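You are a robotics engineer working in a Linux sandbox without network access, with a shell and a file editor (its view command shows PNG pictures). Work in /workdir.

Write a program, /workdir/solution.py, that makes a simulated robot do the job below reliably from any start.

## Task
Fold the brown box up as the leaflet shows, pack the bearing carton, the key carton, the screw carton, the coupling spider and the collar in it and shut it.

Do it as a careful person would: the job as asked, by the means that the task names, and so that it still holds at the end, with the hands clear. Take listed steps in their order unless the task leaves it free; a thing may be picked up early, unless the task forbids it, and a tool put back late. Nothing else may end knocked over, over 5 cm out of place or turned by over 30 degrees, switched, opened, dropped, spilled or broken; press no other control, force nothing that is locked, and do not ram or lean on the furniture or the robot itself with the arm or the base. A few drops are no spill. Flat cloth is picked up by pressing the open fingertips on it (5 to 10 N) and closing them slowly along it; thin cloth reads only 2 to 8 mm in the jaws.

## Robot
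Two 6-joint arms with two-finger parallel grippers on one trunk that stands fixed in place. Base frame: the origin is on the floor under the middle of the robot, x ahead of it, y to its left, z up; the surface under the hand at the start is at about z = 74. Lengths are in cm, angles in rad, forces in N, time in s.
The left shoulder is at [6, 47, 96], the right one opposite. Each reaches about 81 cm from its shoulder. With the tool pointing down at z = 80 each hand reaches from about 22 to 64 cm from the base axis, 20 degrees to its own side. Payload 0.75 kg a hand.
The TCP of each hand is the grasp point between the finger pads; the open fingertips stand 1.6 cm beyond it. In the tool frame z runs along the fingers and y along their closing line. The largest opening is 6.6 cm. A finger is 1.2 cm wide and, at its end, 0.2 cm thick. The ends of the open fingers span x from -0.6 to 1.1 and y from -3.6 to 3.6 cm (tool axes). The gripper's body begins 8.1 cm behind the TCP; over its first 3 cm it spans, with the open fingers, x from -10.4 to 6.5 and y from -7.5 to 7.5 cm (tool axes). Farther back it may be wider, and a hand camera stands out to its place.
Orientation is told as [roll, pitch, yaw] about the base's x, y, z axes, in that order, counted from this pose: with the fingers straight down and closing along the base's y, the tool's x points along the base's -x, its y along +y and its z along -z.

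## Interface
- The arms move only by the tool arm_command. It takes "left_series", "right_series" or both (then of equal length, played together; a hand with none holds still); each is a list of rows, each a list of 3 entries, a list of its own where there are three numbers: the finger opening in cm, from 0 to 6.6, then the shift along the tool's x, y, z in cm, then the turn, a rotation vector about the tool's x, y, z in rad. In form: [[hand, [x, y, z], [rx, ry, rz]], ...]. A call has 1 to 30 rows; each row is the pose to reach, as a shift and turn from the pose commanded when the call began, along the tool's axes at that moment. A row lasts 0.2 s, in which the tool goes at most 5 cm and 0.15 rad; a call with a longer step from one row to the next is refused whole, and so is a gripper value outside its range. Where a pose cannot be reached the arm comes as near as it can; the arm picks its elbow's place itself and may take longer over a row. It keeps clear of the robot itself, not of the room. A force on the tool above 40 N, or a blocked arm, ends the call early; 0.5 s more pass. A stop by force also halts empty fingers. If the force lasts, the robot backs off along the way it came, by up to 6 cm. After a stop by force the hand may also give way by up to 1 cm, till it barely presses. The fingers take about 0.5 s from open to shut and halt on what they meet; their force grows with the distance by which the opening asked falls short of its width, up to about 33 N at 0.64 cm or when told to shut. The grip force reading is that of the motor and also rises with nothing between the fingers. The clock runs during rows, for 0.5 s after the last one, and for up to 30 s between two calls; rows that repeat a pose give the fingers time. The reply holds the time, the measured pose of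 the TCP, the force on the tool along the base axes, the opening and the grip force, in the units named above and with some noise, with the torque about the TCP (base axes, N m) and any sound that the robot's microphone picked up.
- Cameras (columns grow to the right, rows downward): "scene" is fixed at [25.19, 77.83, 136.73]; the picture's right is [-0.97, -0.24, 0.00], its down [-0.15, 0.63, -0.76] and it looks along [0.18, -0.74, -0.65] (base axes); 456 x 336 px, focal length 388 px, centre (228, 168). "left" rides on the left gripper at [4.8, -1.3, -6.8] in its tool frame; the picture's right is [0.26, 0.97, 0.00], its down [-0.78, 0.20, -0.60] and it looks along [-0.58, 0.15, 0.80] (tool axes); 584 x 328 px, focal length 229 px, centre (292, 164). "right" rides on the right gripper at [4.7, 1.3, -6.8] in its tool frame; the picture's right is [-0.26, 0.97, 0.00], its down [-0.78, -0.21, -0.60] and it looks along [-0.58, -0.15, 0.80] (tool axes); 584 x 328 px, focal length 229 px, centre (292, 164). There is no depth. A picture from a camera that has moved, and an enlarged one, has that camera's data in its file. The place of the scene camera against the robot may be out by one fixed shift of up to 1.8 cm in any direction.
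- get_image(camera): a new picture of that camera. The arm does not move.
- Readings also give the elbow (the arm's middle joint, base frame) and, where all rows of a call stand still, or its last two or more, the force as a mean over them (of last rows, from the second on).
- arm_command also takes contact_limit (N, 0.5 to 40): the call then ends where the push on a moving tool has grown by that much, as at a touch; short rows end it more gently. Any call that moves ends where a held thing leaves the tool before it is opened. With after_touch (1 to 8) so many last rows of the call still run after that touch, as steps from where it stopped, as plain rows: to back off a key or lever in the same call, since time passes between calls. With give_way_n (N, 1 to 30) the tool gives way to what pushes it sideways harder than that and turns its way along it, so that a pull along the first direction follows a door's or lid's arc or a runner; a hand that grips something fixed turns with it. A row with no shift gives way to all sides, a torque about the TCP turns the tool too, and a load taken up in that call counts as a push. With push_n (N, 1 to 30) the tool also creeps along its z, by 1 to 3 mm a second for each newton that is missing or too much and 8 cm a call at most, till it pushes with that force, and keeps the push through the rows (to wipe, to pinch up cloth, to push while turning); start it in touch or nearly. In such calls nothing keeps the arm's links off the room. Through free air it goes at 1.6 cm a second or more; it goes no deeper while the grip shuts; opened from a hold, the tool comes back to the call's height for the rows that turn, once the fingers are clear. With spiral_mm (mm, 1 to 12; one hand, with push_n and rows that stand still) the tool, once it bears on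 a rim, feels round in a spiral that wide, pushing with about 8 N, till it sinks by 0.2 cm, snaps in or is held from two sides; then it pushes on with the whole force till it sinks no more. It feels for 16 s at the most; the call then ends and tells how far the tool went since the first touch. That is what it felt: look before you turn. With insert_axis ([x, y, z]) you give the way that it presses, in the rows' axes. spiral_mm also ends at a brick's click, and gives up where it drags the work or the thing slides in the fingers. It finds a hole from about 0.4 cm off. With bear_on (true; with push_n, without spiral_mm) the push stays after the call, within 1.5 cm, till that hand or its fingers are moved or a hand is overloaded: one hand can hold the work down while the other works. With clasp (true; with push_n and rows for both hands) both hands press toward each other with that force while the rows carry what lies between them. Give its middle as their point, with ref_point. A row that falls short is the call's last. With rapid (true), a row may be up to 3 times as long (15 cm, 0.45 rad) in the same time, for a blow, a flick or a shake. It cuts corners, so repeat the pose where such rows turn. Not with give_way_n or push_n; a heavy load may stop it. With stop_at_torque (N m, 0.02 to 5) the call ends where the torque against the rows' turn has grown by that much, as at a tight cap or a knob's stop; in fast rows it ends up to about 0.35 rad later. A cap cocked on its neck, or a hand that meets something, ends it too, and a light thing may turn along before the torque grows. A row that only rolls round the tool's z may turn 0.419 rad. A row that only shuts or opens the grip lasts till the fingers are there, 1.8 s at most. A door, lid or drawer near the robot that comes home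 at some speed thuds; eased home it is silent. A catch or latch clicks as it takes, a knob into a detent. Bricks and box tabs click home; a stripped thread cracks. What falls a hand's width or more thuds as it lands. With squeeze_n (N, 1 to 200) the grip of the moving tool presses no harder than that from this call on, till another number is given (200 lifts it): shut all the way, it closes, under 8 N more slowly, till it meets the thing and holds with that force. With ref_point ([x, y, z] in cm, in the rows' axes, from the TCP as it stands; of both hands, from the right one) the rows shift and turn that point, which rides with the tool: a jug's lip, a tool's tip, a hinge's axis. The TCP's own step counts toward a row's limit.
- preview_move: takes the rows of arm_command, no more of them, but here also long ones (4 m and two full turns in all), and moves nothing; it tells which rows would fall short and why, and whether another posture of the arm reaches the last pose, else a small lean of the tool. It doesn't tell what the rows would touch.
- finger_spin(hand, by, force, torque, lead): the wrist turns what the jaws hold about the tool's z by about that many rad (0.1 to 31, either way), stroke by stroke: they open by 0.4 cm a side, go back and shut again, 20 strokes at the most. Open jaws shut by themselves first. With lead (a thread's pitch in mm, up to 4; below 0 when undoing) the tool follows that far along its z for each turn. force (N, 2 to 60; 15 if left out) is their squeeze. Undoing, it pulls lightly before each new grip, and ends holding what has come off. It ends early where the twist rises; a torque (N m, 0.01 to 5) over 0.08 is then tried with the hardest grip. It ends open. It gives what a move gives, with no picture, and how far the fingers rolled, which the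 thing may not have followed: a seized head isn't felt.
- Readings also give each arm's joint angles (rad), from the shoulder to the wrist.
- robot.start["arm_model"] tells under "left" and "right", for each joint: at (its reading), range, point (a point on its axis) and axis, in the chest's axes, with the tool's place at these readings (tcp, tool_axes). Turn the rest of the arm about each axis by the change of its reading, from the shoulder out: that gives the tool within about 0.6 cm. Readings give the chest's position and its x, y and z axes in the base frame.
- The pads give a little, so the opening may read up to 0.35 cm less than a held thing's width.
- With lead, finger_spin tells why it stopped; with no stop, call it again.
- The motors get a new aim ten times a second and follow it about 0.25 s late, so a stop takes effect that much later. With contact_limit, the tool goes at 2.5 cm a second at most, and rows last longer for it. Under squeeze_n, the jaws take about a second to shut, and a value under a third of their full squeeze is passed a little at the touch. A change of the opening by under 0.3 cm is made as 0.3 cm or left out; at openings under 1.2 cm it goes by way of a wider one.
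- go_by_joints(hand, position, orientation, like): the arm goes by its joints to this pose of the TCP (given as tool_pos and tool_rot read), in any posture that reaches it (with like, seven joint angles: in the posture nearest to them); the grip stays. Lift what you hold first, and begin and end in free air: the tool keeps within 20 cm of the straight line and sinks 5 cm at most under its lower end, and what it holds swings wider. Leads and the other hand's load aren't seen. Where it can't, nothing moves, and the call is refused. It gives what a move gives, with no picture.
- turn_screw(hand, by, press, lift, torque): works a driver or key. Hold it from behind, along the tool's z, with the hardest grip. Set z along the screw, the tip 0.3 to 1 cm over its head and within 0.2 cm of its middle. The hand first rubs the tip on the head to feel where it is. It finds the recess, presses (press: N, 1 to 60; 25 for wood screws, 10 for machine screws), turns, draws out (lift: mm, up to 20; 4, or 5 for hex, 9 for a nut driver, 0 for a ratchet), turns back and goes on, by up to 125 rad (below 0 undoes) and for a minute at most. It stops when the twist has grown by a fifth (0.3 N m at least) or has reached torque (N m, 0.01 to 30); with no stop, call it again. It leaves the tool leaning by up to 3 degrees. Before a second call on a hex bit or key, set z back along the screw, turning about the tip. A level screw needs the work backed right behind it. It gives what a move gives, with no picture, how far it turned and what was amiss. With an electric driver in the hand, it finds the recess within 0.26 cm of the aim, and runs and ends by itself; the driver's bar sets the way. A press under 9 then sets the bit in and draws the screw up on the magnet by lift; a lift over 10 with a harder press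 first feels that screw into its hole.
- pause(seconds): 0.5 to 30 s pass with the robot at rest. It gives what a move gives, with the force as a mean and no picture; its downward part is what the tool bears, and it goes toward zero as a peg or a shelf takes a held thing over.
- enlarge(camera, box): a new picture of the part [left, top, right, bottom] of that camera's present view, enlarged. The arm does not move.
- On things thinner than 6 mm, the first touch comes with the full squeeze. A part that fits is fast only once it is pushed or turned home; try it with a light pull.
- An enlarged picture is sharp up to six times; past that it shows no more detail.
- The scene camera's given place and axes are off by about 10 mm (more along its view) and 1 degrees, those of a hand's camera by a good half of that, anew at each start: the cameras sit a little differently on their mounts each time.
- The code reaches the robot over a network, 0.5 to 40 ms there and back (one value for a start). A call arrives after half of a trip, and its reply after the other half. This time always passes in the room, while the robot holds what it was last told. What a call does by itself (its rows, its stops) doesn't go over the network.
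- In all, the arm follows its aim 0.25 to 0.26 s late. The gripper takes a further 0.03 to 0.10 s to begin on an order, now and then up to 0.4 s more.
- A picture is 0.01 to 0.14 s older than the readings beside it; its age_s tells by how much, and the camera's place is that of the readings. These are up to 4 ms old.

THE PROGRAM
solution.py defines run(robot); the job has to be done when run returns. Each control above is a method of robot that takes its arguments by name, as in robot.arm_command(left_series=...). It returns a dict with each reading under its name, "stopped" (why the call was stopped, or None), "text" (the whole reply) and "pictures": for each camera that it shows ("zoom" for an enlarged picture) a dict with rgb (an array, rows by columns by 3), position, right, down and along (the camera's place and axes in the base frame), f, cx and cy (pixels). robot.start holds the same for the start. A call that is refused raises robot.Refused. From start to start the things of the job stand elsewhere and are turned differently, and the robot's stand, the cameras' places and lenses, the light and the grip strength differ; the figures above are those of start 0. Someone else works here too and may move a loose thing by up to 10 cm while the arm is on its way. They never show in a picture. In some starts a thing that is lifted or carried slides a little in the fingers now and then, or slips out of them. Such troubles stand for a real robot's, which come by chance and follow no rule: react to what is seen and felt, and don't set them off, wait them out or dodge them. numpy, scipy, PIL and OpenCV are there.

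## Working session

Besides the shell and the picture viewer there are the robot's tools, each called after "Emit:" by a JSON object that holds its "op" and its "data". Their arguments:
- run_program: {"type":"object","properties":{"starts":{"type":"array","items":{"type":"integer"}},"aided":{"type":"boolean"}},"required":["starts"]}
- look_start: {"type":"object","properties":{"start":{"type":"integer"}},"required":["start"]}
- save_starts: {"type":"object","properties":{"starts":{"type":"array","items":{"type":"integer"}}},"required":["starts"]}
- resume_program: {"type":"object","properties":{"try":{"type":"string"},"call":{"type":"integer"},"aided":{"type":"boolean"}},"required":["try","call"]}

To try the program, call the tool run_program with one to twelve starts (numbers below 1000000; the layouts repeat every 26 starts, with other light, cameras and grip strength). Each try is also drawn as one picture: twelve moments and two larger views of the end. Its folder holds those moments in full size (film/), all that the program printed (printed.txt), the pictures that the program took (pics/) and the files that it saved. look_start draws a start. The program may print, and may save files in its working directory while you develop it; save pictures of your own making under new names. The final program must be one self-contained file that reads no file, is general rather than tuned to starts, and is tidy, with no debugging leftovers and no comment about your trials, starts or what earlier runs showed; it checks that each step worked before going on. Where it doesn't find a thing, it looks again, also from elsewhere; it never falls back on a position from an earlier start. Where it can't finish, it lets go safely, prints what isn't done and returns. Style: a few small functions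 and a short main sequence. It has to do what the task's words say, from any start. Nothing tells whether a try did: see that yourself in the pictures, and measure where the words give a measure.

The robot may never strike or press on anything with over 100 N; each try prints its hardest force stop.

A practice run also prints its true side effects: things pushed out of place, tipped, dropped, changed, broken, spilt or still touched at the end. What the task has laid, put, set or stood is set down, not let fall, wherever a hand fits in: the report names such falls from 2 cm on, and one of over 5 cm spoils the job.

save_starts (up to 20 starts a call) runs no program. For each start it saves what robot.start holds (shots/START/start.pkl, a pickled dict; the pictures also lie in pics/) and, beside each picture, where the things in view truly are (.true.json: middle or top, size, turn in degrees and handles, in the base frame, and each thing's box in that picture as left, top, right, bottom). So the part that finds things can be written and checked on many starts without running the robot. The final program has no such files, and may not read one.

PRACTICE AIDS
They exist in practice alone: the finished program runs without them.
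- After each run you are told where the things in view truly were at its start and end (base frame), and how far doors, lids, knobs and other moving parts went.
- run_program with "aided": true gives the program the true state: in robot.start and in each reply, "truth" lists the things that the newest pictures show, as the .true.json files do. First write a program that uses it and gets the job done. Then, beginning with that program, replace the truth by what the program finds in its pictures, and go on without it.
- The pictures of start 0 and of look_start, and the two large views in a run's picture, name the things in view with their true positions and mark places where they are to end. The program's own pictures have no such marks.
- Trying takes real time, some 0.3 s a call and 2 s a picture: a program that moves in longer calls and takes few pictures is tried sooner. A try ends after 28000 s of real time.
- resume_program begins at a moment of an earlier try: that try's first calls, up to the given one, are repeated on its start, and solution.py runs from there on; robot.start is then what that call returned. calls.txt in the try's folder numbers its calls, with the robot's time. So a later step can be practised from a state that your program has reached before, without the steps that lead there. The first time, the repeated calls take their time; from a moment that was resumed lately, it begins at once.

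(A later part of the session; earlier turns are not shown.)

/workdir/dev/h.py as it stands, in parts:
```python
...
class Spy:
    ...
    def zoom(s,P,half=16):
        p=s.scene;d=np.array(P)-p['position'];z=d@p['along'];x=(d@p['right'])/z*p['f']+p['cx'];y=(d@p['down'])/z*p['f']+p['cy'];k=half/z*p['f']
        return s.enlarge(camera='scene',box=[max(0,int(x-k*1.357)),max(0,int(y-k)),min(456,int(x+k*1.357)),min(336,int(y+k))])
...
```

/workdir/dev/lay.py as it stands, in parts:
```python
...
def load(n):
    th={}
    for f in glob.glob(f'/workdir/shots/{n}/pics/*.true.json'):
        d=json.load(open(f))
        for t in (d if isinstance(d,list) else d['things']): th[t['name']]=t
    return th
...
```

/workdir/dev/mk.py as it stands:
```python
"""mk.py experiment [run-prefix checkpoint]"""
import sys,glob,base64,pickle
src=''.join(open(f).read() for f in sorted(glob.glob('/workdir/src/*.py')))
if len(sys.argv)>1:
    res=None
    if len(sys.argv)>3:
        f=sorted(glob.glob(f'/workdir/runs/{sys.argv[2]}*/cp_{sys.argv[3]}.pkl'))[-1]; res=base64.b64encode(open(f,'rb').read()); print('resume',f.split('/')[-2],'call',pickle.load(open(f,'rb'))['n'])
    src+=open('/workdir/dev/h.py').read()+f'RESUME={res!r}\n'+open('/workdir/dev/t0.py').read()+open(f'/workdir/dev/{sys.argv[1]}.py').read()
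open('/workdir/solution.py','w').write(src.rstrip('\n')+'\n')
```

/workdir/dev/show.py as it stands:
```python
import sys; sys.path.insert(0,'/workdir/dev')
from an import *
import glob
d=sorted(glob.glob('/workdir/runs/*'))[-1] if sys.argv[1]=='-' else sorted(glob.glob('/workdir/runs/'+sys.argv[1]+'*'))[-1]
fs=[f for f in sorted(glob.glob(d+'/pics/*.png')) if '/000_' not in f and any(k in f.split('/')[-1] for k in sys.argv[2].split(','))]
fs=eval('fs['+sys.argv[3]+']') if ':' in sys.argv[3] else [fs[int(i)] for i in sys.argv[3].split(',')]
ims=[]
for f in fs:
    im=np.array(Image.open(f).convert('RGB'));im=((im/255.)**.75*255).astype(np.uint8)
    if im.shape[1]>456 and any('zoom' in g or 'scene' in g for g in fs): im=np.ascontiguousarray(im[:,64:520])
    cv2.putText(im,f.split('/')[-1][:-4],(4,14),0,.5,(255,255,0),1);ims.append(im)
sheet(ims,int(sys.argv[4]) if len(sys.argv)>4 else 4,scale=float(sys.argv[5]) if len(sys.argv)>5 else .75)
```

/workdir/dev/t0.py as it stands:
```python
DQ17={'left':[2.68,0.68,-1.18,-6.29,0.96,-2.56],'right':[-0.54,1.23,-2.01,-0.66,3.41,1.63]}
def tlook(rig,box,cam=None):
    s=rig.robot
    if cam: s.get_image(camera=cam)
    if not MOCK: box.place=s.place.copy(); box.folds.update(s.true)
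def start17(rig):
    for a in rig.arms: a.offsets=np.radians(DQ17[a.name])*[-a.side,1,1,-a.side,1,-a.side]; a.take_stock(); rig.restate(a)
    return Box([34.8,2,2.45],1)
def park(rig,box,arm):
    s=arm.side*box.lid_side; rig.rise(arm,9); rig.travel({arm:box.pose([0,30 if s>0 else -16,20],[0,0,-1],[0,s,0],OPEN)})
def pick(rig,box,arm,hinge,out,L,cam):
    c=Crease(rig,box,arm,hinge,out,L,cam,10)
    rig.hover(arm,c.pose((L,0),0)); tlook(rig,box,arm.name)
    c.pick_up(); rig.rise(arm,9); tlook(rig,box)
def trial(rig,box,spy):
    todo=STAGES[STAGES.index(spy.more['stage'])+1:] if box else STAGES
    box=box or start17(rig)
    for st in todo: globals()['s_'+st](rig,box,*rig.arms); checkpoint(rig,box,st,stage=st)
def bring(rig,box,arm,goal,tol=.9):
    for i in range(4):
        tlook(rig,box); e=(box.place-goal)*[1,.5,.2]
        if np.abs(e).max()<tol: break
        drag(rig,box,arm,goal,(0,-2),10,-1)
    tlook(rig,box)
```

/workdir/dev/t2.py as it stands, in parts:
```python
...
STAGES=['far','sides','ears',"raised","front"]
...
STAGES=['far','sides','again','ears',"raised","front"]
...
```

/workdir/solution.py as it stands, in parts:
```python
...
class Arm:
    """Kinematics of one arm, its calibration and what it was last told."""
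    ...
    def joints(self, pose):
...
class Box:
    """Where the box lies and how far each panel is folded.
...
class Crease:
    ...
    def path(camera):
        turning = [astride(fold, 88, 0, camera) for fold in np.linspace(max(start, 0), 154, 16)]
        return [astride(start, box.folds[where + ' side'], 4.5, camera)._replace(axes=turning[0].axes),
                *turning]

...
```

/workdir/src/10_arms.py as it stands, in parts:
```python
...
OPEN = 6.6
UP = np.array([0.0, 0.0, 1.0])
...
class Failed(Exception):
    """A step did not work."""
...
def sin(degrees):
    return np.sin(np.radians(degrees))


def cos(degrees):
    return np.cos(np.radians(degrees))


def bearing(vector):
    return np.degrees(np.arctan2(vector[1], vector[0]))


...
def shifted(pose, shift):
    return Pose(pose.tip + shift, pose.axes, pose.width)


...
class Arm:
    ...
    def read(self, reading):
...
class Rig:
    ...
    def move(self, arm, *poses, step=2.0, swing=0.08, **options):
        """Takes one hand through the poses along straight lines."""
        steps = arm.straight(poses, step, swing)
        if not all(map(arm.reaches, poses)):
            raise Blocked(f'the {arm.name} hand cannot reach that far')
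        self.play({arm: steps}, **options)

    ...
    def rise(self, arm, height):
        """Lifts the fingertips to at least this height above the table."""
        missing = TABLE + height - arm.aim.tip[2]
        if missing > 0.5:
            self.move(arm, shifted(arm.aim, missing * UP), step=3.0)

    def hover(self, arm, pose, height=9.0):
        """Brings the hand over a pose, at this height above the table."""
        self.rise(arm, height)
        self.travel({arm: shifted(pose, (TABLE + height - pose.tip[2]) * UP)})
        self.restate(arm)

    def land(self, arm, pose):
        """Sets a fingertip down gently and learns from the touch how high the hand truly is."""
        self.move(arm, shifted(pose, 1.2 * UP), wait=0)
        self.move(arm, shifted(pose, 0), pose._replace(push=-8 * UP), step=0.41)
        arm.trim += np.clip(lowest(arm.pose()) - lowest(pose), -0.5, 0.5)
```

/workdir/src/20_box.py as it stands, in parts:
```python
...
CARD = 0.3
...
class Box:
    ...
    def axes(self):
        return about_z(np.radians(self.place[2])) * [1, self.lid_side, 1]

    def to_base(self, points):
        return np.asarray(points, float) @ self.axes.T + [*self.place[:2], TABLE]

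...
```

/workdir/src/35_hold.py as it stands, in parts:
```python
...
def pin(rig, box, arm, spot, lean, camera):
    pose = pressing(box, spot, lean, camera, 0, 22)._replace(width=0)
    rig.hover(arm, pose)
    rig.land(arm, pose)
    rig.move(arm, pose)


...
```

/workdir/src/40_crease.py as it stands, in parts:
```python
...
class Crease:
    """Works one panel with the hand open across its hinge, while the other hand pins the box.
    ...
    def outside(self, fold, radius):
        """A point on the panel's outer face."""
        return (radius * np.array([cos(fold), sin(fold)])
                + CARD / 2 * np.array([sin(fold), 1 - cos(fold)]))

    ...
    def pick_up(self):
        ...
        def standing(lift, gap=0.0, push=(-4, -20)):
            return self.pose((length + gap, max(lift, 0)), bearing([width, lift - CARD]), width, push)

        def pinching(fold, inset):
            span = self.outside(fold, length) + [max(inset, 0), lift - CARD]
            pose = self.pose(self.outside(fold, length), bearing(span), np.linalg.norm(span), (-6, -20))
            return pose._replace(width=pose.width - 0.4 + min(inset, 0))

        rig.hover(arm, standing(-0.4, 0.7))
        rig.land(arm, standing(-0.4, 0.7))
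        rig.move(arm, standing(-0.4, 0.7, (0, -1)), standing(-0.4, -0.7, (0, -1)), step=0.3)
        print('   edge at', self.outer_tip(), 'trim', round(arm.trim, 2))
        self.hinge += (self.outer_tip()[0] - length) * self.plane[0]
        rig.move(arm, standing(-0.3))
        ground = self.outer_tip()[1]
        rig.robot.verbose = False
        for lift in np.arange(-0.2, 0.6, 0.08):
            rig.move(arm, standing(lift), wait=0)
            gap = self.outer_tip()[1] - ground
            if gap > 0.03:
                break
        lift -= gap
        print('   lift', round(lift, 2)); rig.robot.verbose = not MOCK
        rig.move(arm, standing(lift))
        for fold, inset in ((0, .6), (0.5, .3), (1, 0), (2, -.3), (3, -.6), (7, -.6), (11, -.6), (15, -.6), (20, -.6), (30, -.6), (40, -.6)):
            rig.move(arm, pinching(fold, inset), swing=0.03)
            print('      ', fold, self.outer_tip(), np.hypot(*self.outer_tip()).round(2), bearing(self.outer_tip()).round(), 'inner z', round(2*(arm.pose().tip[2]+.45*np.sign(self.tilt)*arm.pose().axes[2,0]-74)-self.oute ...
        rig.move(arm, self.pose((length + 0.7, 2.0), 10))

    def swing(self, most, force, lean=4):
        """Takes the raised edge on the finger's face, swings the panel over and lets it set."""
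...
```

```bash
cd /workdir && ./o
```

```text
354 pick_up l e[0.6 0.3 0.0] F[9 -5 0] w5.04 g2 @37.3 -10.5 0.7
   edge at [4.   0.04] trim 0.12
355 pick_up l e[0.0 0.2 -0.0] F[-5 7 26] w4.93 g0 
   lift 0.06
361 pick_up l e[-0.0 0.3 -0.0] F[-0 4 26] w4.90 g0 
362 pick_up l e[-0.4 0.2 -0.0] F[-5 7 30] w4.40 g2 
       0 [ 3.57 -0.04] 3.57 -1.0 inner z 0.26
363 pick_up l e[-0.5 0.2 -0.0] F[-7 6 30] w4.31 g7 
       0.5 [ 3.57 -0.04] 3.57 -1.0 inner z 0.26
364 pick_up l e[-0.6 0.2 -0.0] F[-6 7 33] w4.28 g14 
       1 [ 3.58 -0.02] 3.58 -0.0 inner z 0.28
365 pick_up l e[-0.6 0.2 -0.0] F[4 -0 26] w4.23 g24 
       2 [3.55 0.05] 3.55 1.0 inner z 0.27
366 pick_up l e[-0.6 0.2 -0.0] F[5 -0 26] w4.23 g24 fwg=2
       3 [3.53 0.11] 3.54 2.0 inner z 0.26
367 pick_up l e[-0.6 0.2 -0.0] F[7 -0 26] w4.17 g22 fwg=7
       7 [3.53 0.42] 3.56 7.0 inner z 0.26
368 pick_up l e[-0.4 0.2 -0.0] F[7 -2 25] w3.84 g19 fwg=11
       11 [3.49 0.68] 3.56 11.0 inner z 0.25
369 pick_up l e[-0.4 0.2 -0.0] F[5 -1 26] w3.84 g19 fwg=15
       15 [3.51 0.96] 3.64 15.0 inner z 0.26
370 pick_up l e[-0.3 0.2 -0.1] F[6 -2 25] w3.78 g18 fwg=20
       20 [3.43 1.29] 3.66 21.0 inner z 0.26
371 pick_up l e[-0.1 0.2 -0.0] F[4 -1 26] w3.72 g16 fwg=30
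       30 [3.36 1.96] 3.89 30.0 inner z 0.34
372 pick_up l e[0.1 0.1 0.2] F[7 -1 22] w3.70 g14 fwg=39
       40 [3.24 2.77] 4.27 41.0 inner z 0.58
373 pick_up l e[-0.1 0.0 -0.1] F[-6 4 2] w6.58 g0 fwg=14 @36.6 -10.5 2.7
382 pick_up l e[0.2 0.3 0.1] F[-5 5 5] w4.90 g1 @36.6 -10.8 2.0
   edge at [3.56 0.07] trim 0.14
383 pick_up l e[0.2 0.0 0.0] F[-2 4 26] w4.90 g0 
   lift 0.17
390 pick_up l e[0.1 -0.3 -0.1] F[1 2 21] w4.84 g0 @36.7 -11.2 2.7
391 pick_up l e[0.1 -0.5 0.1] F[3 1 26] w4.76 g14 
       0 [3.57 0.04] 3.57 1.0 inner z 0.24
392 pick_up l e[0.1 -0.6 0.1] F[2 2 24] w4.62 g21 
       0.5 [3.58 0.06] 3.58 1.0 inner z 0.24
393 pick_up l e[0.1 -0.5 0.1] F[2 1 22] w4.17 g15 
       1 [3.58 0.13] 3.58 2.0 inner z 0.24
394 pick_up l e[0.1 -0.3 0.1] F[-3 8 26] w3.89 g15 flap=3
       2 [3.59 0.23] 3.6 4.0 inner z 0.25
395 pick_up l e[0.2 -0.3 0.1] F[-6 8 24] w3.78 g23 
       3 [3.58 0.26] 3.59 4.0 inner z 0.23
396 pick_up l e[0.2 -0.3 0.1] F[-6 9 24] w3.78 g23 flap=7
       7 [3.56 0.55] 3.6 9.0 inner z 0.27
397 pick_up l e[0.2 -0.3 0.1] F[-6 11 26] w3.78 g22 flap=11
       11 [3.52 0.84] 3.62 13.0 inner z 0.31
398 pick_up l e[0.2 -0.3 0.2] F[-5 9 26] w3.75 g22 flap=15
       15 [3.48 1.14] 3.67 18.0 inner z 0.34
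399 pick_up l e[0.3 -0.3 0.2] F[-5 10 28] w3.75 g22 flap=20
       20 [3.4  1.48] 3.71 24.0 inner z 0.39
400 pick_up l e[0.3 -0.3 0.3] F[-5 10 29] w3.72 g21 flap=30
       30 [3.12 2.18] 3.8 35.0 inner z 0.49
401 pick_up l e[0.3 -0.3 0.4] F[-4 10 30] w3.70 g20 flap=39
       40 [2.73 2.82] 3.93 46.0 inner z 0.62
402 pick_up l e[0.1 -0.2 -0.0] F[5 -5 -4] w6.55 g0 flap=15 @36.8 -12.7 2.7
410 land l e[0.3 -0.1 0.1] F[1 -1 6] w4.96 g0  left hand out of reach, approached as far as the arm can: row 5 (row 5: the arm would meet the robot's body; short by 0.5 cm and 0.017 rad)
FAILED a pose was out of reach ['run', 'trial', 's_wings', 'pick', 'pick_up', 'land', 'move', 'play']
```

```bash
cd /workdir
python - <<'E'
s=open('src/40_crease.py').read()
a=s.index("        def pinching("); b=s.index("        rig.hover(arm, standing(-0.4")
s=s[:a]+'''        def pinching(fold):
            span = self.outside(fold, length) + [0.1, lift - CARD]
            pose = self.pose(self.outside(fold, length), bearing(span), np.linalg.norm(span), (-6, -20))
            return pose._replace(width=length - min(0.3 * fold, 1.2))

'''+s[b:]
a=s.index("        for fold, inset in"); b=s.index("        rig.move(arm, self.pose((length + 0.7, 2.0), 10))")
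s=s[:a]+'''        rig.move(arm, pinching(0), squeeze_n=24, wait=3)
        rig.move(arm, *map(pinching, (1, 2, 3, 4, *range(6, 43, 3))), wait=8)
'''+s[b:]
s=s.replace("rig.move(arm, self.pose((length + 0.7, 2.0), 10))","rig.move(arm, self.pose((length + 0.7, 2.0), 10), squeeze_n=200)")
open('src/40_crease.py','w').write(s)
E
cat >> dev/t2.py <<'E'
STAGES[-1:]=['picked','wings','lid']
def s_picked(rig,box,back,front):
    park(rig,box,front); bring(rig,box,front,[39,-10,0],.6); park(rig,box,front)
    pick(rig,box,back,(-7.7,22),(-1,0),4.1,(0,1))
    pick(rig,box,back,(0,29.75),(0,1),3.97,(1,0))
    pick(rig,box,back,(7.7,23),(1,0),4.1,(0,1))
    park(rig,box,back); bring(rig,box,front,[39,-10,0],.6); park(rig,box,front)
def s_wings(rig,box,back,front):
    tlook(rig,box,'left')
    pin(rig,box,front,(0,18.5),36,1); tlook(rig,box)
    for hinge,out,L,cam,tilt,lean,most in(((7.7,24),(1,0),4.1,(0,-1),-22,4,150),((-7.7,25),(-1,0),4.1,(0,-1),-18,4,150),((0,29.75),(0,1),3.97,(1,0),5,20,164)):
        c=Crease(rig,box,back,hinge,out,L,cam,tilt); c.swing(most,8,lean); tlook(rig,box,'left'); print(rig.robot.true)
    park(rig,box,back); park(rig,box,front)
def s_lid(rig,box,back,front):
    raise Failed('x')
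E
python dev/mk.py t2 055 placed;python dev/mock.py 17 | grep "^call\|FAIL\|Error"
```

```text
resume 055_start17 call 343
FAILED x ['run', 'trial', 's_lid']
```

Emit:
{"op": "resume_program", "data": {"try": "055_start17", "call": 343, "aided": true}}

```text
start 17: the program ran to its end; ended at 839 s after 61 calls; force stops 1, the hardest at 40 N; side effects: sp keys is still touched; picture: runs/059_start17/film.png
truly, at the start (base frame, cm): brown box middle [34.8, 2.0, 74.1], turned 2.0 degrees; bearing carton middle [59.6, 17.3, 74.9], turned -93.0 degrees; brown box inside top [34.8, 2.2, 74.3], turned 2.0 degrees; key carton middle [54.4, 9.2, 74.9], turned -106.0 degrees; screw carton middle [57.0, -0.6, 75.0], turned 59.0 degrees; coupling spider middle [59.1, -12.1, 74.8], turned 162.0 degrees; collar middle [57.5, -25.2, 74.8], turned -1.0 degrees; brown box inner wall middle [35.5, -14.5, 74.1], turned to 0.0 degrees (shut 90.0, open 0.0); brown box wall top middle [35.4, -11.8, 74.1], turned to -0.0 degrees (shut 90.0, open 0.0); brown box front wall middle [35.2, -9.0, 74.1], turned to -0.0 degrees (shut 90.0, open 0.0); brown box left front ear middle [24.7, -9.7, 74.1], turned to -0.0 degrees (shut 90.0, open 0.0); brown box lid middle [33.8, 23.6, 74.1], turned to 0.0 degrees (shut 90.0, open 0.0); brown box back wall middle [34.3, 13.1, 74.1], turned to -0.0 degrees (shut 90.0, open 0.0); brown box right front ear middle [45.8, -8.7, 74.1], turned to -0.0 degrees (shut 90.0, open 0.0); brown box right lid wing middle [43.4, 24.4, 74.1], turned to 0.0 degrees (shut 90.0, open 0.0); brown box right back ear middle [44.8, 13.5, 74.1], turned to 0.0 degrees (shut 90.0, open 0.0)
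truly, at the end (base frame, cm): brown box middle [39.4, -12.3, 74.1], turned -2.0 degrees; bearing carton middle [59.6, 17.3, 74.9], turned -93.0 degrees; brown box inside top [39.4, -12.1, 74.3], turned -2.0 degrees; key carton middle [54.3, 9.2, 74.9], turned -104.0 degrees; screw carton middle [57.0, -0.6, 75.0], turned 59.0 degrees; coupling spider middle [59.1, -12.1, 74.8], turned 162.0 degrees; collar middle [57.5, -25.2, 74.8], turned -1.0 degrees; brown box right lid wing middle [49.8, 9.3, 74.2], turned to 0.3 degrees (shut 90.0, open 0.0); brown box lid middle [40.2, 9.3, 74.1], turned to -0.0 degrees (shut 90.0, open 0.0); brown box lid flap middle [40.6, 19.3, 74.7], turned to 16.4 degrees (shut 90.0, open 0.0); brown box right back ear middle [45.2, -4.1, 76.6], turned to 88.3 degrees (shut 90.0, open 0.0); brown box back wall middle [39.8, -1.2, 74.1], turned to -0.0 degrees (shut 90.0, open 0.0); brown box wall top middle [39.1, -20.6, 79.0], turned to 90.2 degrees (shut 90.0, open 0.0); brown box front wall middle [39.1, -21.0, 76.6], turned to 89.4 degrees (shut 90.0, open 0.0); brown box inner wall middle [39.1, -20.3, 76.6], turned to 88.9 degrees (shut 90.0, open 0.0); brown box left lid wing middle [30.8, 10.0, 74.7], turned to 17.6 degrees (shut 90.0, open 0.0)
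truly, parts that move: brown box inner wall turns from 90 (shut) to 0 (open) degrees: 0 at the start, 0 to 88.9 on the way, 88.9 at the end; brown box wall top turns from 90 (shut) to 0 (open) degrees: -0 at the start, -0 to 90.3 on the way, 90.2 at the end; brown box front wall turns from 90 (shut) to 0 (open) degrees: -0 at the start, -0 to 89.4 on the way, 89.4 at the end; brown box left front ear turns from 90 (shut) to 0 (open) degrees: -0 at the start, -0 to -0 on the way, -0 at the end; brown box lid turns from 90 (shut) to 0 (open) degrees: 0 at the start, -0.1 to 0.1 on the way, -0 at the end; brown box back wall turns from 90 (shut) to 0 (open) degrees: -0 at the start, -0.2 to 0.1 on the way, -0 at the end; brown box right front ear turns from 90 (shut) to 0 (open) degrees: -0 at the start, -0 to 89.6 on the way, 89.6 at the end; brown box right lid wing turns from 90 (shut) to 0 (open) degrees: 0 at the start, 0 to 0.3 on the way, 0.3 at the end
```

```bash
cd /workdir && ./o "" 330
```

```text
354 drag r e[-0.2 0.0 -0.2] F[-2 -2 17] w6.58 g0 @38.6 -9.9 1.2
364 pick_up l e[-0.1 -0.0 0.0] F[-4 4 3] w5.01 g0 @38.8 -10.1 0.0
   edge at [3.47 0.  ] trim 0.2
365 pick_up l e[0.3 -0.0 -0.0] F[-3 4 23] w4.96 g0 
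   lift 0.16
372 pick_up l e[0.4 0.1 -0.1] F[-2 -1 23] w4.96 g0 @38.9 -10.1 -1.3
373 pick_up l e[0.6 0.1 0.0] F[0 -1 21] w4.54 g12 
374 pick_up l e[0.3 0.2 0.1] F[-10 6 30] w3.72 g21 nwg=42
375 pick_up l e[0.2 0.0 0.0] F[4 -4 -2] w6.58 g0 nwg=18 @39.7 -10.2 -2.6
384 pick_up l e[0.1 0.3 0.0] F[-5 4 3] w4.90 g1 
   edge at [3.62 0.03] trim 0.17
385 pick_up l e[0.1 -0.0 -0.0] F[-2 4 24] w4.87 g0 @39.6 -10.5 -2.6
   lift 0.09
391 pick_up l e[0.1 -0.3 -0.1] F[-2 4 22] w4.87 g0 @39.6 -10.8 -2.7
392 pick_up l e[0.1 -0.4 0.0] F[4 -1 19] w4.00 g0 
393 pick_up l e[0.2 -0.4 0.2] F[-4 9 29] w3.70 g22 flap=40
394 pick_up l e[0.1 -0.1 -0.2] F[6 -5 -3] w6.58 g0 flap=16 @39.4 -12.3 -2.6
403 pick_up l e[0.9 -0.1 1.2] F[11 -5 5] w5.01 g1 
   edge at [4.34 1.25] trim 0.67
404 pick_up l e[0.2 -0.1 1.2] F[3 -2 4] w4.93 g0  stopped in row 6 (left hand): the force on the tool passed its limit at 40 N (the readings are from after the stop); the commanded pose is now the mea
FAILED stopped in row 6 (left hand): the force on the tool passed its limit at 40 N (the readings are from after the stop); the commanded pose is now the measured one ['run', 'trial', 's_picked', 'pick', 'pick_up', 'move', 'play']
```

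```bash
cd /workdir && cat >> dev/t2.py <<'E'
def s_picked(rig,box,back,front):
    park(rig,box,front); tlook(rig,box,'left')
    pick(rig,box,back,(7.7,23),(1,0),4.1,(0,1)); park(rig,box,back)
    bring(rig,box,front,[39,-10,0],.6); park(rig,box,front)
    pick(rig,box,back,(-7.7,22),(-1,0),4.1,(0,1))
    pick(rig,box,back,(0,29.75),(0,1),3.97,(1,0))
    park(rig,box,back); bring(rig,box,front,[37.8,-10,0],.6); park(rig,box,front)
E
python dev/mk.py t2 055 placed
```

```text
resume 055_start17 call 343
```

Emit:
{"op": "resume_program", "data": {"try": "055_start17", "call": 343, "aided": true}}

```text
start 17: the program ran to its end; ended at 1009 s after 136 calls; force stops 0; side effects: none; picture: runs/060_start17/film.png
truly, at the start (base frame, cm): brown box middle [34.8, 2.0, 74.1], turned 2.0 degrees; bearing carton middle [59.6, 17.3, 74.9], turned -93.0 degrees; brown box inside top [34.8, 2.2, 74.3], turned 2.0 degrees; key carton middle [54.4, 9.2, 74.9], turned -106.0 degrees; screw carton middle [57.0, -0.6, 75.0], turned 59.0 degrees; coupling spider middle [59.1, -12.1, 74.8], turned 162.0 degrees; collar middle [57.5, -25.2, 74.8], turned -1.0 degrees; brown box inner wall middle [35.5, -14.5, 74.1], turned to 0.0 degrees (shut 90.0, open 0.0); brown box wall top middle [35.4, -11.8, 74.1], turned to -0.0 degrees (shut 90.0, open 0.0); brown box front wall middle [35.2, -9.0, 74.1], turned to -0.0 degrees (shut 90.0, open 0.0); brown box left front ear middle [24.7, -9.7, 74.1], turned to -0.0 degrees (shut 90.0, open 0.0); brown box lid middle [33.8, 23.6, 74.1], turned to 0.0 degrees (shut 90.0, open 0.0); brown box back wall middle [34.3, 13.1, 74.1], turned to -0.0 degrees (shut 90.0, open 0.0); brown box right front ear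 middle [45.8, -8.7, 74.1], turned to -0.0 degrees (shut 90.0, open 0.0); brown box right lid wing middle [43.4, 24.4, 74.1], turned to 0.0 degrees (shut 90.0, open 0.0); brown box right back ear middle [44.8, 13.5, 74.1], turned to 0.0 degrees (shut 90.0, open 0.0)
truly, at the end (base frame, cm): brown box middle [37.5, -11.6, 74.2], turned -2.0 degrees; bearing carton middle [59.6, 17.3, 74.9], turned -93.0 degrees; brown box inside top [37.5, -11.4, 74.3], turned -2.0 degrees; key carton middle [54.5, 9.2, 74.9], turned -106.0 degrees; screw carton middle [57.0, -0.6, 75.0], turned 59.0 degrees; coupling spider middle [59.1, -12.1, 74.8], turned 162.0 degrees; collar middle [57.5, -25.2, 74.8], turned -1.0 degrees; brown box wall top middle [37.2, -19.9, 79.0], turned to 90.1 degrees (shut 90.0, open 0.0); brown box front wall middle [37.2, -20.2, 76.6], turned to 89.4 degrees (shut 90.0, open 0.0); brown box lid flap middle [38.5, 17.7, 76.1], turned to 102.5 degrees (shut 90.0, open 0.0); brown box inner wall middle [37.2, -19.5, 76.6], turned to 89.1 degrees (shut 90.0, open 0.0); brown box right lid wing middle [46.0, 10.1, 76.0], turned to 88.3 degrees (shut 90.0, open 0.0); brown box left lid wing middle [30.6, 10.6, 76.0], turned to 91.8 degrees (shut 90.0, open 0.0); brown box lid middle [38.3, 10.0, 74.1], turned to 0.0 degrees (shut 90.0, open 0.0); brown box right side middle [45.6, -11.9, 76.6], turned to 89.5 degrees (shut 90.0, open 0.0); brown box left side middle [29.3, -11.3, 76.6], turned to 89.5 degrees (shut 90.0, open 0.0)
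truly, parts that move: brown box inner wall turns from 90 (shut) to 0 (open) degrees: 0 at the start, 0 to 89.1 on the way, 89.1 at the end; brown box wall top turns from 90 (shut) to 0 (open) degrees: -0 at the start, -0 to 90.3 on the way, 90.1 at the end; brown box front wall turns from 90 (shut) to 0 (open) degrees: -0 at the start, -0 to 89.4 on the way, 89.4 at the end; brown box left front ear turns from 90 (shut) to 0 (open) degrees: -0 at the start, -0 to -0 on the way, -0 at the end; brown box lid turns from 90 (shut) to 0 (open) degrees: 0 at the start, -0.1 to 0.2 on the way, 0 at the end; brown box back wall turns from 90 (shut) to 0 (open) degrees: -0 at the start, -0.2 to -0 on the way, -0 at the end; brown box right front ear turns from 90 (shut) to 0 (open) degrees: -0 at the start, -0 to 89.6 on the way, 89.6 at the end; brown box right lid wing turns from 90 (shut) to 0 (open) degrees: 0 at the start, 0 to 149.2 on the way, 88.3 at the end
```

```bash
cd /workdir && ./o "" 330 | grep -v "edge at\|lift "
```

```text
355 pick_up l e[0.4 0.3 -0.0] F[9 -5 -1] w5.01 g1 @37.4 -10.5 1.3
356 pick_up l e[0.0 0.3 -0.0] F[2 0 22] w4.98 g0 
362 pick_up l e[0.0 0.3 -0.1] F[-1 3 24] w4.90 g0 
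363 pick_up l e[-0.4 0.3 -0.0] F[-7 7 30] w4.40 g7 
364 pick_up l e[0.4 0.1 0.3] F[9 -3 21] w3.53 g15 fwg=41
365 pick_up l e[-0.1 0.1 -0.1] F[-6 4 2] w6.61 g0 fwg=17 @36.3 -10.5 2.7
375 drag r e[-0.3 0.1 -0.2] F[-5 -3 17] w6.61 g0 @38.5 -9.8 2.5
384 drag r e[-0.3 0.1 -0.2] F[-5 -3 17] w6.55 g0 
394 pick_up l e[-0.2 -0.0 0.0] F[-3 4 2] w5.01 g0 @38.9 -10.1 0.7
395 pick_up l e[0.3 -0.0 -0.0] F[-3 1 24] w4.96 g0 
402 pick_up l e[0.3 0.1 -0.1] F[-2 -0 20] w4.96 g0 
403 pick_up l e[0.6 0.1 0.0] F[1 -2 20] w4.56 g11 
404 pick_up l e[0.2 0.2 0.1] F[-9 6 28] w3.70 g20 nwg=41
405 pick_up l e[0.1 0.0 -0.0] F[5 -5 -3] w6.58 g0 nwg=17 @39.9 -10.2 -1.3
414 pick_up l e[0.2 0.8 0.0] F[-8 8 8] w4.98 g3 
415 pick_up l e[0.2 0.1 -0.0] F[4 -0 19] w4.82 g0 
422 pick_up l e[0.2 -0.0 -0.1] F[3 2 23] w4.82 g0 
423 pick_up l e[0.2 -0.3 0.0] F[3 1 18] w4.23 g5 
424 pick_up l e[0.3 -0.2 0.3] F[-5 10 30] w3.70 g22 flap=41
425 pick_up l e[0.1 -0.1 -0.1] F[6 -5 -3] w6.61 g0 flap=17 @39.8 -11.6 -1.3
435 drag r e[0.4 -0.5 -0.2] F[-0 -0 10] w6.61 g0 @38.3 -10.5 -2.1
CHECKPOINT picked 437
444 pin r e[0.1 0.1 -0.1] F[-5 -4 30] w0.00 g19 
449 swing l e[-0.2 0.1 -0.5] F[11 -5 -4] w6.61 g0 fwg=34
450 swing l e[-0.0 0.2 -0.2] F[10 -3 -2] w4.59 g2 fwg=82
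451 swing l e[0.1 0.2 0.1] F[5 -1 6] w2.63 g2 fwg=141
   tip [-2.32  1.86] 141.16642238219856 fwg=149
453 swing l e[-0.1 0.0 -0.3] F[-1 -1 -4] w6.61 g0 fwg=88
{'inner wall': 89.0, 'wall top': 90.2, 'front wall': 89.4, 'near front ear': 89.6, 'lid': 0.1, 'back wall': -0.1, 'far front ear': 89.6, 'far wing': 88.3, 'far back ear': 88.2, 'flap': 17.3, 'near wing': 17.2, 'far side': 89.6, 'near side': 89.5, 'near back ear': 88.0}
459 swing l e[-0.4 -0.1 -0.1] F[-7 1 -6] w6.61 g0 nwg=39
460 swing l e[-0.3 -0.1 0.1] F[-7 3 -4] w4.62 g2 nwg=89
461 swing l e[0.0 -0.2 -0.1] F[-5 1 5] w2.41 g1 nwg=153
   tip [-2.58  1.67] 147.09795510856617 
463 swing l e[0.0 0.2 -0.0] F[-2 0 -3] w6.61 g0 nwg=92
{'inner wall': 89.0, 'wall top': 90.2, 'front wall': 89.4, 'near front ear': 89.6, 'lid': 0.1, 'back wall': -0.1, 'far front ear': 89.6, 'far wing': 88.3, 'far back ear': 88.2, 'flap': 17.3, 'near wing': 91.8, 'far side': 89.5, 'near side': 89.5, 'near back ear': 87.9}
470 swing l e[-0.0 0.0 -0.2] F[-0 4 -5] w6.61 g0 flap=38
471 swing l e[-0.0 -0.1 -0.2] F[6 -0 -5] w4.65 g2 flap=88
472 swing l e[-0.1 -0.1 -0.3] F[-2 1 5] w2.44 g0 flap=169
   tip [-2.89  0.76] 165.18735574054327 flap=171
474 swing l e[-0.0 0.2 -0.1] F[-1 1 -4] w6.61 g0 flap=103
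{'inner wall': 89.0, 'wall top': 90.2, 'front wall': 89.4, 'near front ear': 89.6, 'lid': 0.1, 'back wall': -0.1, 'far front ear': 89.6, 'far wing': 88.3, 'far back ear': 88.2, 'flap': 102.6, 'near wing': 91.8, 'far side': 89.5, 'near side': 89.5, 'near back ear': 87.9}
CHECKPOINT wings 479
FAILED x ['run', 'trial', 's_lid']
```

```bash
cd /workdir && cat > src/60_lid.py <<'E'


# ----------------------------------------------------------------------------------------- lid

def behind_lid(box, angle, force=0.0):
    """One fingertip behind the lid's end, with back wall and lid together turned by the angle."""
    along = np.array([0, cos(angle), sin(angle)])
    outward = np.array([0, sin(angle), -cos(angle)])
    wall = min(angle, 90)
    end = np.array([0, 8.65 + 4.8 * cos(wall), 0.15 + 4.8 * sin(wall)]) + 16.4 * along + 0.15 * outward
    slope = max(angle, 66)
    tip = end - np.interp(angle, [0, 20, 70], [0, 0.3, 2.5]) * np.array([0, cos(slope), sin(slope)])
    across = np.array([0, cos(20), -sin(20)])
    push = np.interp(angle, [0, 30], [6, 2]) * np.array([0, -1, 0]) - force * outward
    return box.pose(tip - OPEN / 2 * across, [0, -sin(20), -cos(20)], [1, 0, 0], OPEN, push)
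E
cat >> dev/t2.py <<'E'
STAGES[-1:]=['ready','lid']
def s_ready(rig,box,back,front):
    bring(rig,box,front,[38,-4,0],.6); park(rig,box,front)
    pin(rig,box,front,(0,0),30,1); tlook(rig,box)
def s_lid(rig,box,back,front):
    spy=rig.robot
    p=shifted(behind_lid(box,0),box.axes@[0,1,0])
    rig.hover(back,p); tlook(rig,box,'scene'); print(spy.fresh)
    rig.land(back,p); rig.move(back,p,shifted(p,box.axes@[0,-1.4,0]),step=.3)
    for a in range(0,121,10): rig.move(back,behind_lid(box,a),step=1)
    spy.zoom(box.to_base([0,0,8]),20)
    rig.move(front,shifted(front.aim,box.axes@[0,-5,7])); park(rig,box,front)
    for a in range(125,181,5): rig.move(back,behind_lid(box,a),step=1)
    rig.move(back,behind_lid(box,180,10)); spy.pause(seconds=12);  spy.zoom(box.to_base([0,0,4]),16); print(spy.true)
    rig.rise(back,12); park(rig,box,back); spy.zoom(box.to_base([0,0,4]),16); print(spy.true)
E
python dev/mk.py t2 060 wings;python dev/mock.py 17 | grep "^call\|FAIL\|Error"
```

```text
resume 060_start17 call 479
FAILED the left hand cannot reach that far ['run', 'trial', 's_lid', 'land', 'move']
```

```bash
cd /workdir && cat > /tmp/q.py <<'E'
import sys,pickle; sys.path[:0]=['/workdir','/workdir/dev']
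from solution import *
st=pickle.load(open('/workdir/shots/17/start.pkl','rb')); a=Arm('left',st); b=Box([38,-4,0],1)
for ang in range(0,181,20):
    p=behind_lid(b,ang); q=p._replace(axes=p.axes*[-1,-1,1]); print(ang,a.joints(p),a.joints(q)[5])
E
python /tmp/q.py
```

```text
0 [-0.49  0.47  2.07 -0.65  0.53 -3.08] 0.05354786353141254
20 [-0.52  0.3   2.02 -0.48  0.7   2.97] -0.16809871438778284
40 [-0.61  0.25  1.87 -0.38  0.85  2.76] -0.37714376548224904
60 [-0.73  0.3   1.65 -0.31  0.98  2.56] -0.5723777816366468
80 [-0.83  0.42  1.38 -0.26  1.09  2.4 ] -0.7290117128811484
100 [-0.91  0.58  1.11 -0.23  1.18  2.3 ] -0.8380753573707417
120 [-0.96  0.76  0.85 -0.21  1.25  2.22] -0.9117898922083971
140 [-0.99  0.96  0.57 -0.19  1.32  2.17] -0.9700384778599449
160 [-1.02  1.22  0.2  -0.18  1.43  2.12] -1.0069834701739784
180 [-1.02  1.3   0.2  -0.18  1.35  2.13] -0.9999587540752795
```

```bash
cd /workdir && python - <<'E'
s=open('src/60_lid.py').read()
s=s.replace("    across = np.array([0, cos(20), -sin(20)])","    lean = np.interp(angle, [0, 180], [10, 36])\n    across = np.array([0, cos(lean), -sin(lean)])").replace("[0, -sin(20), -cos(20)], [1, 0, 0]","[0, -sin(lean), -cos(lean)], [-1, 0, 0]")
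open('src/60_lid.py','w').write(s)
E
sed -i 's/\[38,-4,0\]/[36,-4,0]/' dev/t2.py
python dev/mk.py t2 060 wings;python dev/mock.py 17 | grep "^call\|FAIL\|Error"
```

```text
resume 060_start17 call 479
call 515 ['s_lid', 'trial'] platform 10.5 hands 0.6 q5 0.43 body z 5.3 q2 0.63
call 516 ['rise', 'park'] platform 10.5 hands 0.2 q5 0.55 body z 12.6 q2 0.40
call 517 ['park', 's_lid'] platform 9.8 hands 0.1 q5 0.58 body z 13.0 q2 0.39
call 518 ['s_lid', 'trial'] platform 15.4 hands 0.7 q5 1.00 body z 22.9 q2 0.65
call 519 ['s_lid', 'trial'] platform 14.6 hands 0.3 q5 0.98 body z 22.1 q2 0.68
call 520 ['s_lid', 'trial'] platform 13.7 hands 0.0 q5 0.96 body z 21.2 q2 0.71
call 521 ['s_lid', 'trial'] platform 12.8 hands 0.5 q5 0.94 body z 20.3 q2 0.73
call 522 ['s_lid', 'trial'] platform 11.8 hands 1.3 q5 0.92 body z 19.2 q2 0.76
```

```bash
cd /workdir && sed -i 's/rig.move(front,shifted(front.aim,box.axes@\[0,-5,7\])); park(rig,box,front)/rig.move(front,shifted(front.aim,box.axes@[0,-6.5,6]),shifted(front.aim,box.axes@[0,-24,8]))/; s/range(0,121,10)/range(0,111,10)/; s/range(125,181,5)/range(115,181,5)/' dev/t2.py
python dev/mk.py t2 060 wings;python dev/mock.py 17 | grep "^call\|FAIL\|Error"
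```

```text
resume 060_start17 call 479
```

Emit:
{"op": "resume_program", "data": {"try": "060_start17", "call": 479, "aided": true}}

```text
start 17: the program ran to its end; ended at 1116 s after 64 calls; force stops 0; side effects: none; picture: runs/061_start17/film.png
truly, at the start (base frame, cm): brown box middle [34.8, 2.0, 74.1], turned 2.0 degrees; bearing carton middle [59.6, 17.3, 74.9], turned -93.0 degrees; brown box inside top [34.8, 2.2, 74.3], turned 2.0 degrees; key carton middle [54.4, 9.2, 74.9], turned -106.0 degrees; screw carton middle [57.0, -0.6, 75.0], turned 59.0 degrees; coupling spider middle [59.1, -12.1, 74.8], turned 162.0 degrees; collar middle [57.5, -25.2, 74.8], turned -1.0 degrees; brown box inner wall middle [35.5, -14.5, 74.1], turned to 0.0 degrees (shut 90.0, open 0.0); brown box wall top middle [35.4, -11.8, 74.1], turned to -0.0 degrees (shut 90.0, open 0.0); brown box front wall middle [35.2, -9.0, 74.1], turned to -0.0 degrees (shut 90.0, open 0.0); brown box left front ear middle [24.7, -9.7, 74.1], turned to -0.0 degrees (shut 90.0, open 0.0); brown box lid middle [33.8, 23.6, 74.1], turned to 0.0 degrees (shut 90.0, open 0.0); brown box back wall middle [34.3, 13.1, 74.1], turned to -0.0 degrees (shut 90.0, open 0.0); brown box right front ear middle [45.8, -8.7, 74.1], turned to -0.0 degrees (shut 90.0, open 0.0); brown box right lid wing middle [43.4, 24.4, 74.1], turned to 0.0 degrees (shut 90.0, open 0.0); brown box right back ear middle [44.8, 13.5, 74.1], turned to 0.0 degrees (shut 90.0, open 0.0)
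truly, at the end (base frame, cm): brown box middle [35.5, -6.7, 74.2], turned -3.0 degrees; bearing carton middle [59.6, 17.3, 74.9], turned -93.0 degrees; brown box inside top [35.5, -6.5, 74.3], turned -3.0 degrees; key carton middle [54.5, 9.2, 74.9], turned -106.0 degrees; screw carton middle [57.0, -0.6, 75.0], turned 59.0 degrees; coupling spider middle [59.1, -12.1, 74.8], turned 162.0 degrees; collar middle [57.5, -25.2, 74.8], turned -1.0 degrees; brown box lid flap middle [36.8, 21.0, 81.4], turned to 102.2 degrees (shut 90.0, open 0.0); brown box wall top middle [35.2, -15.0, 79.0], turned to 90.0 degrees (shut 90.0, open 0.0); brown box front wall middle [35.1, -15.4, 76.6], turned to 89.4 degrees (shut 90.0, open 0.0); brown box inner wall middle [35.2, -14.7, 76.6], turned to 89.2 degrees (shut 90.0, open 0.0); brown box right front ear middle [40.4, -15.3, 76.6], turned to 89.6 degrees (shut 90.0, open 0.0); brown box right lid wing middle [44.2, 13.7, 78.8], turned to 88.2 degrees (shut 90.0, open 0.0); yellow hex key middle [30.5, 41.5, 80.0], turned -90.0 degrees; brown box lid middle [36.5, 14.4, 77.0], turned to 20.1 degrees (shut 90.0, open 0.0); brown box left lid wing middle [28.8, 14.4, 78.8], turned to 91.7 degrees (shut 90.0, open 0.0)
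truly, parts that move: brown box inner wall turns from 90 (shut) to 0 (open) degrees: 0 at the start, 0 to 89.2 on the way, 89.2 at the end; brown box wall top turns from 90 (shut) to 0 (open) degrees: -0 at the start, -0 to 90.3 on the way, 90 at the end; brown box front wall turns from 90 (shut) to 0 (open) degrees: -0 at the start, -0 to 89.4 on the way, 89.4 at the end; brown box left front ear turns from 90 (shut) to 0 (open) degrees: -0 at the start, -0 to -0 on the way, -0 at the end; brown box lid turns from 90 (shut) to 0 (open) degrees: 0 at the start, -0.1 to 61.7 on the way, 20.1 at the end; brown box back wall turns from 90 (shut) to 0 (open) degrees: -0 at the start, -0.2 to 10.3 on the way, -0 at the end; brown box right front ear turns from 90 (shut) to 0 (open) degrees: -0 at the start, -0 to 89.6 on the way, 89.6 at the end; brown box right lid wing turns from 90 (shut) to 0 (open) degrees: 0 at the start, 0 to 149.2 on the way, 88.2 at the end
```

```bash
cd /workdir && ./o "" 330; python dev/show.py - zoom : 3 1
```

```text
487 drag r e[0.4 -0.4 -0.3] F[-1 -4 17] w6.55 g0 @36.7 -4.8 -1.8
496 drag r e[0.5 -0.7 -0.2] F[-4 -8 18] w6.55 g0 
503 pin r e[-0.0 -0.1 -0.1] F[-3 -6 29] w0.00 g18 @36.4 -4.6 -1.8
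CHECKPOINT ready 503
{'inner wall', 'lid', 'flap', 'floor', 'far back ear', 'back wall', 'wall top', 'near back ear', 'far wing', 'near side', 'far side'}
509 s_lid l e[0.2 0.3 0.1] F[-5 4 2] w6.61 g0 
510 s_lid l e[0.2 -0.2 0.1] F[4 2 -1] w6.61 g0 
511 s_lid l e[0.0 -0.1 0.2] F[1 1 -3] w6.61 g0 lid=5
512 s_lid l e[0.0 0.0 0.1] F[-1 3 -3] w6.61 g0 lid=11
513 s_lid l e[0.1 0.4 -0.0] F[-1 4 -3] w6.61 g0 lid=18
514 s_lid l e[0.1 0.3 0.1] F[-1 4 -3] w6.61 g0 lid=37
515 s_lid l e[0.1 0.0 0.3] F[-5 6 0] w6.61 g0 lid=49
516 s_lid l e[-0.1 0.0 0.1] F[-5 6 -0] w6.61 g0 lid=62 bw=10
517 s_lid l e[-0.3 -0.2 0.0] F[-5 5 -1] w6.61 g0 lid=19 bw=0
518 s_lid l e[-0.3 -0.1 -0.1] F[-5 6 -2] w6.61 g0 
519 s_lid l e[-0.3 -0.2 -0.1] F[-5 7 -2] w6.61 g0 
520 s_lid l e[-0.3 -0.1 -0.1] F[-5 8 -2] w6.61 g0 
521 s_lid l e[-0.3 -0.2 -0.2] F[-6 7 -2] w6.61 g0 
523 s_lid r e[0.2 0.0 0.3] F[5 2 -3] w0.00 g19 @35.5 -6.7 -2.7
524 s_lid l e[-0.2 -0.1 -0.2] F[-4 7 -1] w6.61 g0 
525 s_lid l e[-0.3 -0.1 -0.1] F[-5 7 -1] w6.61 g0 
526 s_lid l e[-0.2 -0.1 -0.1] F[-3 4 0] w6.61 g0 
527 s_lid l e[-0.3 -0.0 -0.2] F[-5 9 -1] w6.61 g0 
528 s_lid l e[-0.2 -0.1 -0.2] F[-6 9 -0] w6.61 g0 
529 s_lid l e[-0.2 -0.2 -0.0] F[-4 6 1] w6.61 g0 
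530 s_lid l e[-0.3 -0.1 -0.2] F[-6 9 -1] w6.61 g0 
531 s_lid l e[-0.3 -0.1 -0.2] F[-7 10 0] w6.61 g0 
532 s_lid l e[-0.2 -0.0 -0.2] F[-6 10 0] w6.61 g0 
533 s_lid l e[-0.2 -0.1 -0.1] F[-5 8 0] w6.61 g0 
534 s_lid l e[-0.1 -0.3 0.1] F[1 -2 2] w6.61 g0 
535 s_lid l e[-0.2 -0.2 0.1] F[2 -2 1] w6.61 g0 
536 s_lid l e[-0.3 -0.2 0.0] F[0 -1 1] w6.61 g0 
537 s_lid l e[-0.3 -0.3 0.0] F[1 -2 2] w6.61 g0 
538 s_lid l e[-0.9 0.8 -2.9] F[1 -0 2] w6.61 g0 
{'inner wall': 89.2, 'wall top': 90.0, 'front wall': 89.4, 'near front ear': 89.6, 'lid': 18.6, 'back wall': -0.0, 'far front ear': 89.6, 'far wing': 88.2, 'far back ear': 88.0, 'flap': 102.4, 'near wing': 91.7, 'far side': 89.5, 'near side': 89.5, 'near back ear': 87.7}
{'inner wall': 89.2, 'wall top': 90.0, 'front wall': 89.4, 'near front ear': 89.6, 'lid': 20.1, 'back wall': -0.0, 'far front ear': 89.6, 'far wing': 88.2, 'far back ear': 88.0, 'flap': 102.2, 'near wing': 91.7, 'far side': 89.5, 'near side': 89.5, 'near back ear': 87.7}
CHECKPOINT lid 543
```

View /workdir/view/a.png

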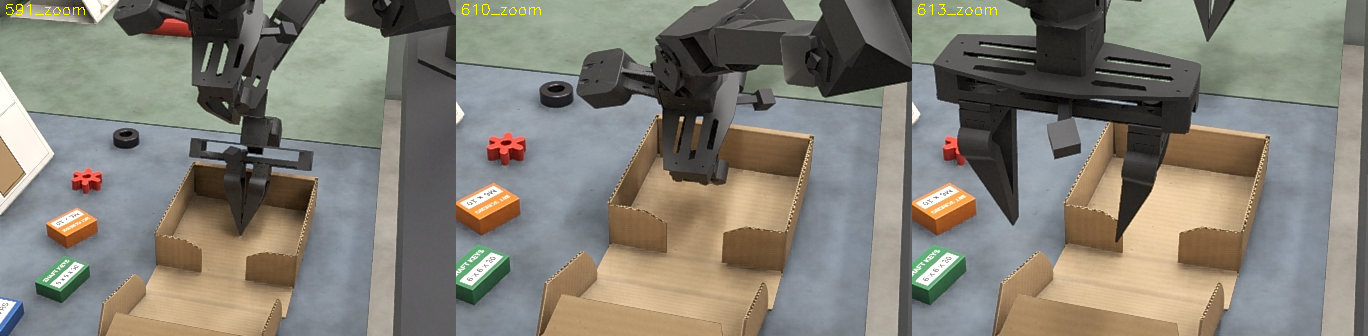

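```bash
cd /workdir && cat > src/60_lid.py <<'E'


# ----------------------------------------------------------------------------------------- lid

def on_lid(angle, reach, depth):
    """A point so far along the lid and under it, when it has swung up from the table by the angle."""
    wall = min(angle, 90)
    return np.array([0, 8.65 + 4.8 * cos(wall) + reach * cos(angle) - depth * sin(angle),
                     0.15 + 4.8 * sin(wall) + reach * sin(angle) + depth * cos(angle)])


def lift_lid(rig, box, arm):
    """Takes the standing flap and lifts the lid by it, far enough to stay off the table."""
    flap = box.folds['flap']

    def holding(angle, width=0):
        slope = angle + flap - 6
        return box.pose(on_lid(angle, 16.3 + 2 * cos(flap), 2), [0, -cos(slope), -sin(slope)], [-1, 0, 0],
                        width, 2 * np.array([0, cos(angle), sin(angle)]))

    rig.hover(arm, holding(0, 3))
    rig.move(arm, holding(0, 3), holding(0), squeeze_n=15, wait=4)
    for a in range(10, 41, 10): rig.move(arm, holding(a - 5), holding(a))
    rig.robot.pause(seconds=5)
    rig.move(arm, holding(30), holding(22), holding(22, 3), squeeze_n=200, wait=3)
    rig.move(arm, shifted(arm.aim, -4 * arm.aim.axes[:, 2]))


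def behind_lid(box, angle, force=0.0):
    """The lid's end lies on the face of one finger; later that fingertip pushes the lid's top."""
    lean = np.interp(angle, [30, 80], [45, 33])
    slope = max(angle, 86 - lean)
    tip = on_lid(angle, 16.4, -0.15) - 2.5 * np.array([0, cos(slope), sin(slope)])
    across = np.array([0, cos(lean), -sin(lean)])
    return box.pose(tip - OPEN / 2 * across, [0, -sin(lean), -cos(lean)], [-1, 0, 0], OPEN, -force * UP)
E
cat >> dev/t2.py <<'E'
def s_lid(rig,box,back,front):
    spy=rig.robot
    tlook(rig,box,'scene'); print(spy.fresh)
    lift_lid(rig,box,back)
    p=shifted(behind_lid(box,22),box.axes@[0,3,0])
    rig.hover(back,p,14); rig.move(back,p)
    for a in range(30,111,10): rig.move(back,behind_lid(box,a),step=1)
    spy.zoom(box.to_base([0,0,8]),20); tlook(rig,box,'scene'); print(spy.fresh)
    rig.move(front,shifted(front.aim,UP),shifted(front.aim,box.axes@[0,-5.5,7]),shifted(front.aim,box.axes@[0,-24,9]))
    for a in range(115,181,5): rig.move(back,behind_lid(box,a),step=1)
    rig.move(back,behind_lid(box,180,10)); spy.pause(seconds=12);  spy.zoom(box.to_base([0,0,4]),16); print(spy.true)
    rig.rise(back,12); park(rig,box,back); spy.zoom(box.to_base([0,0,4]),16); print(spy.true)
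E
python dev/mk.py t2 061 ready;python dev/mock.py 17 | grep "^call\|FAIL\|Error"
```

```text
resume 061_start17 call 503
```

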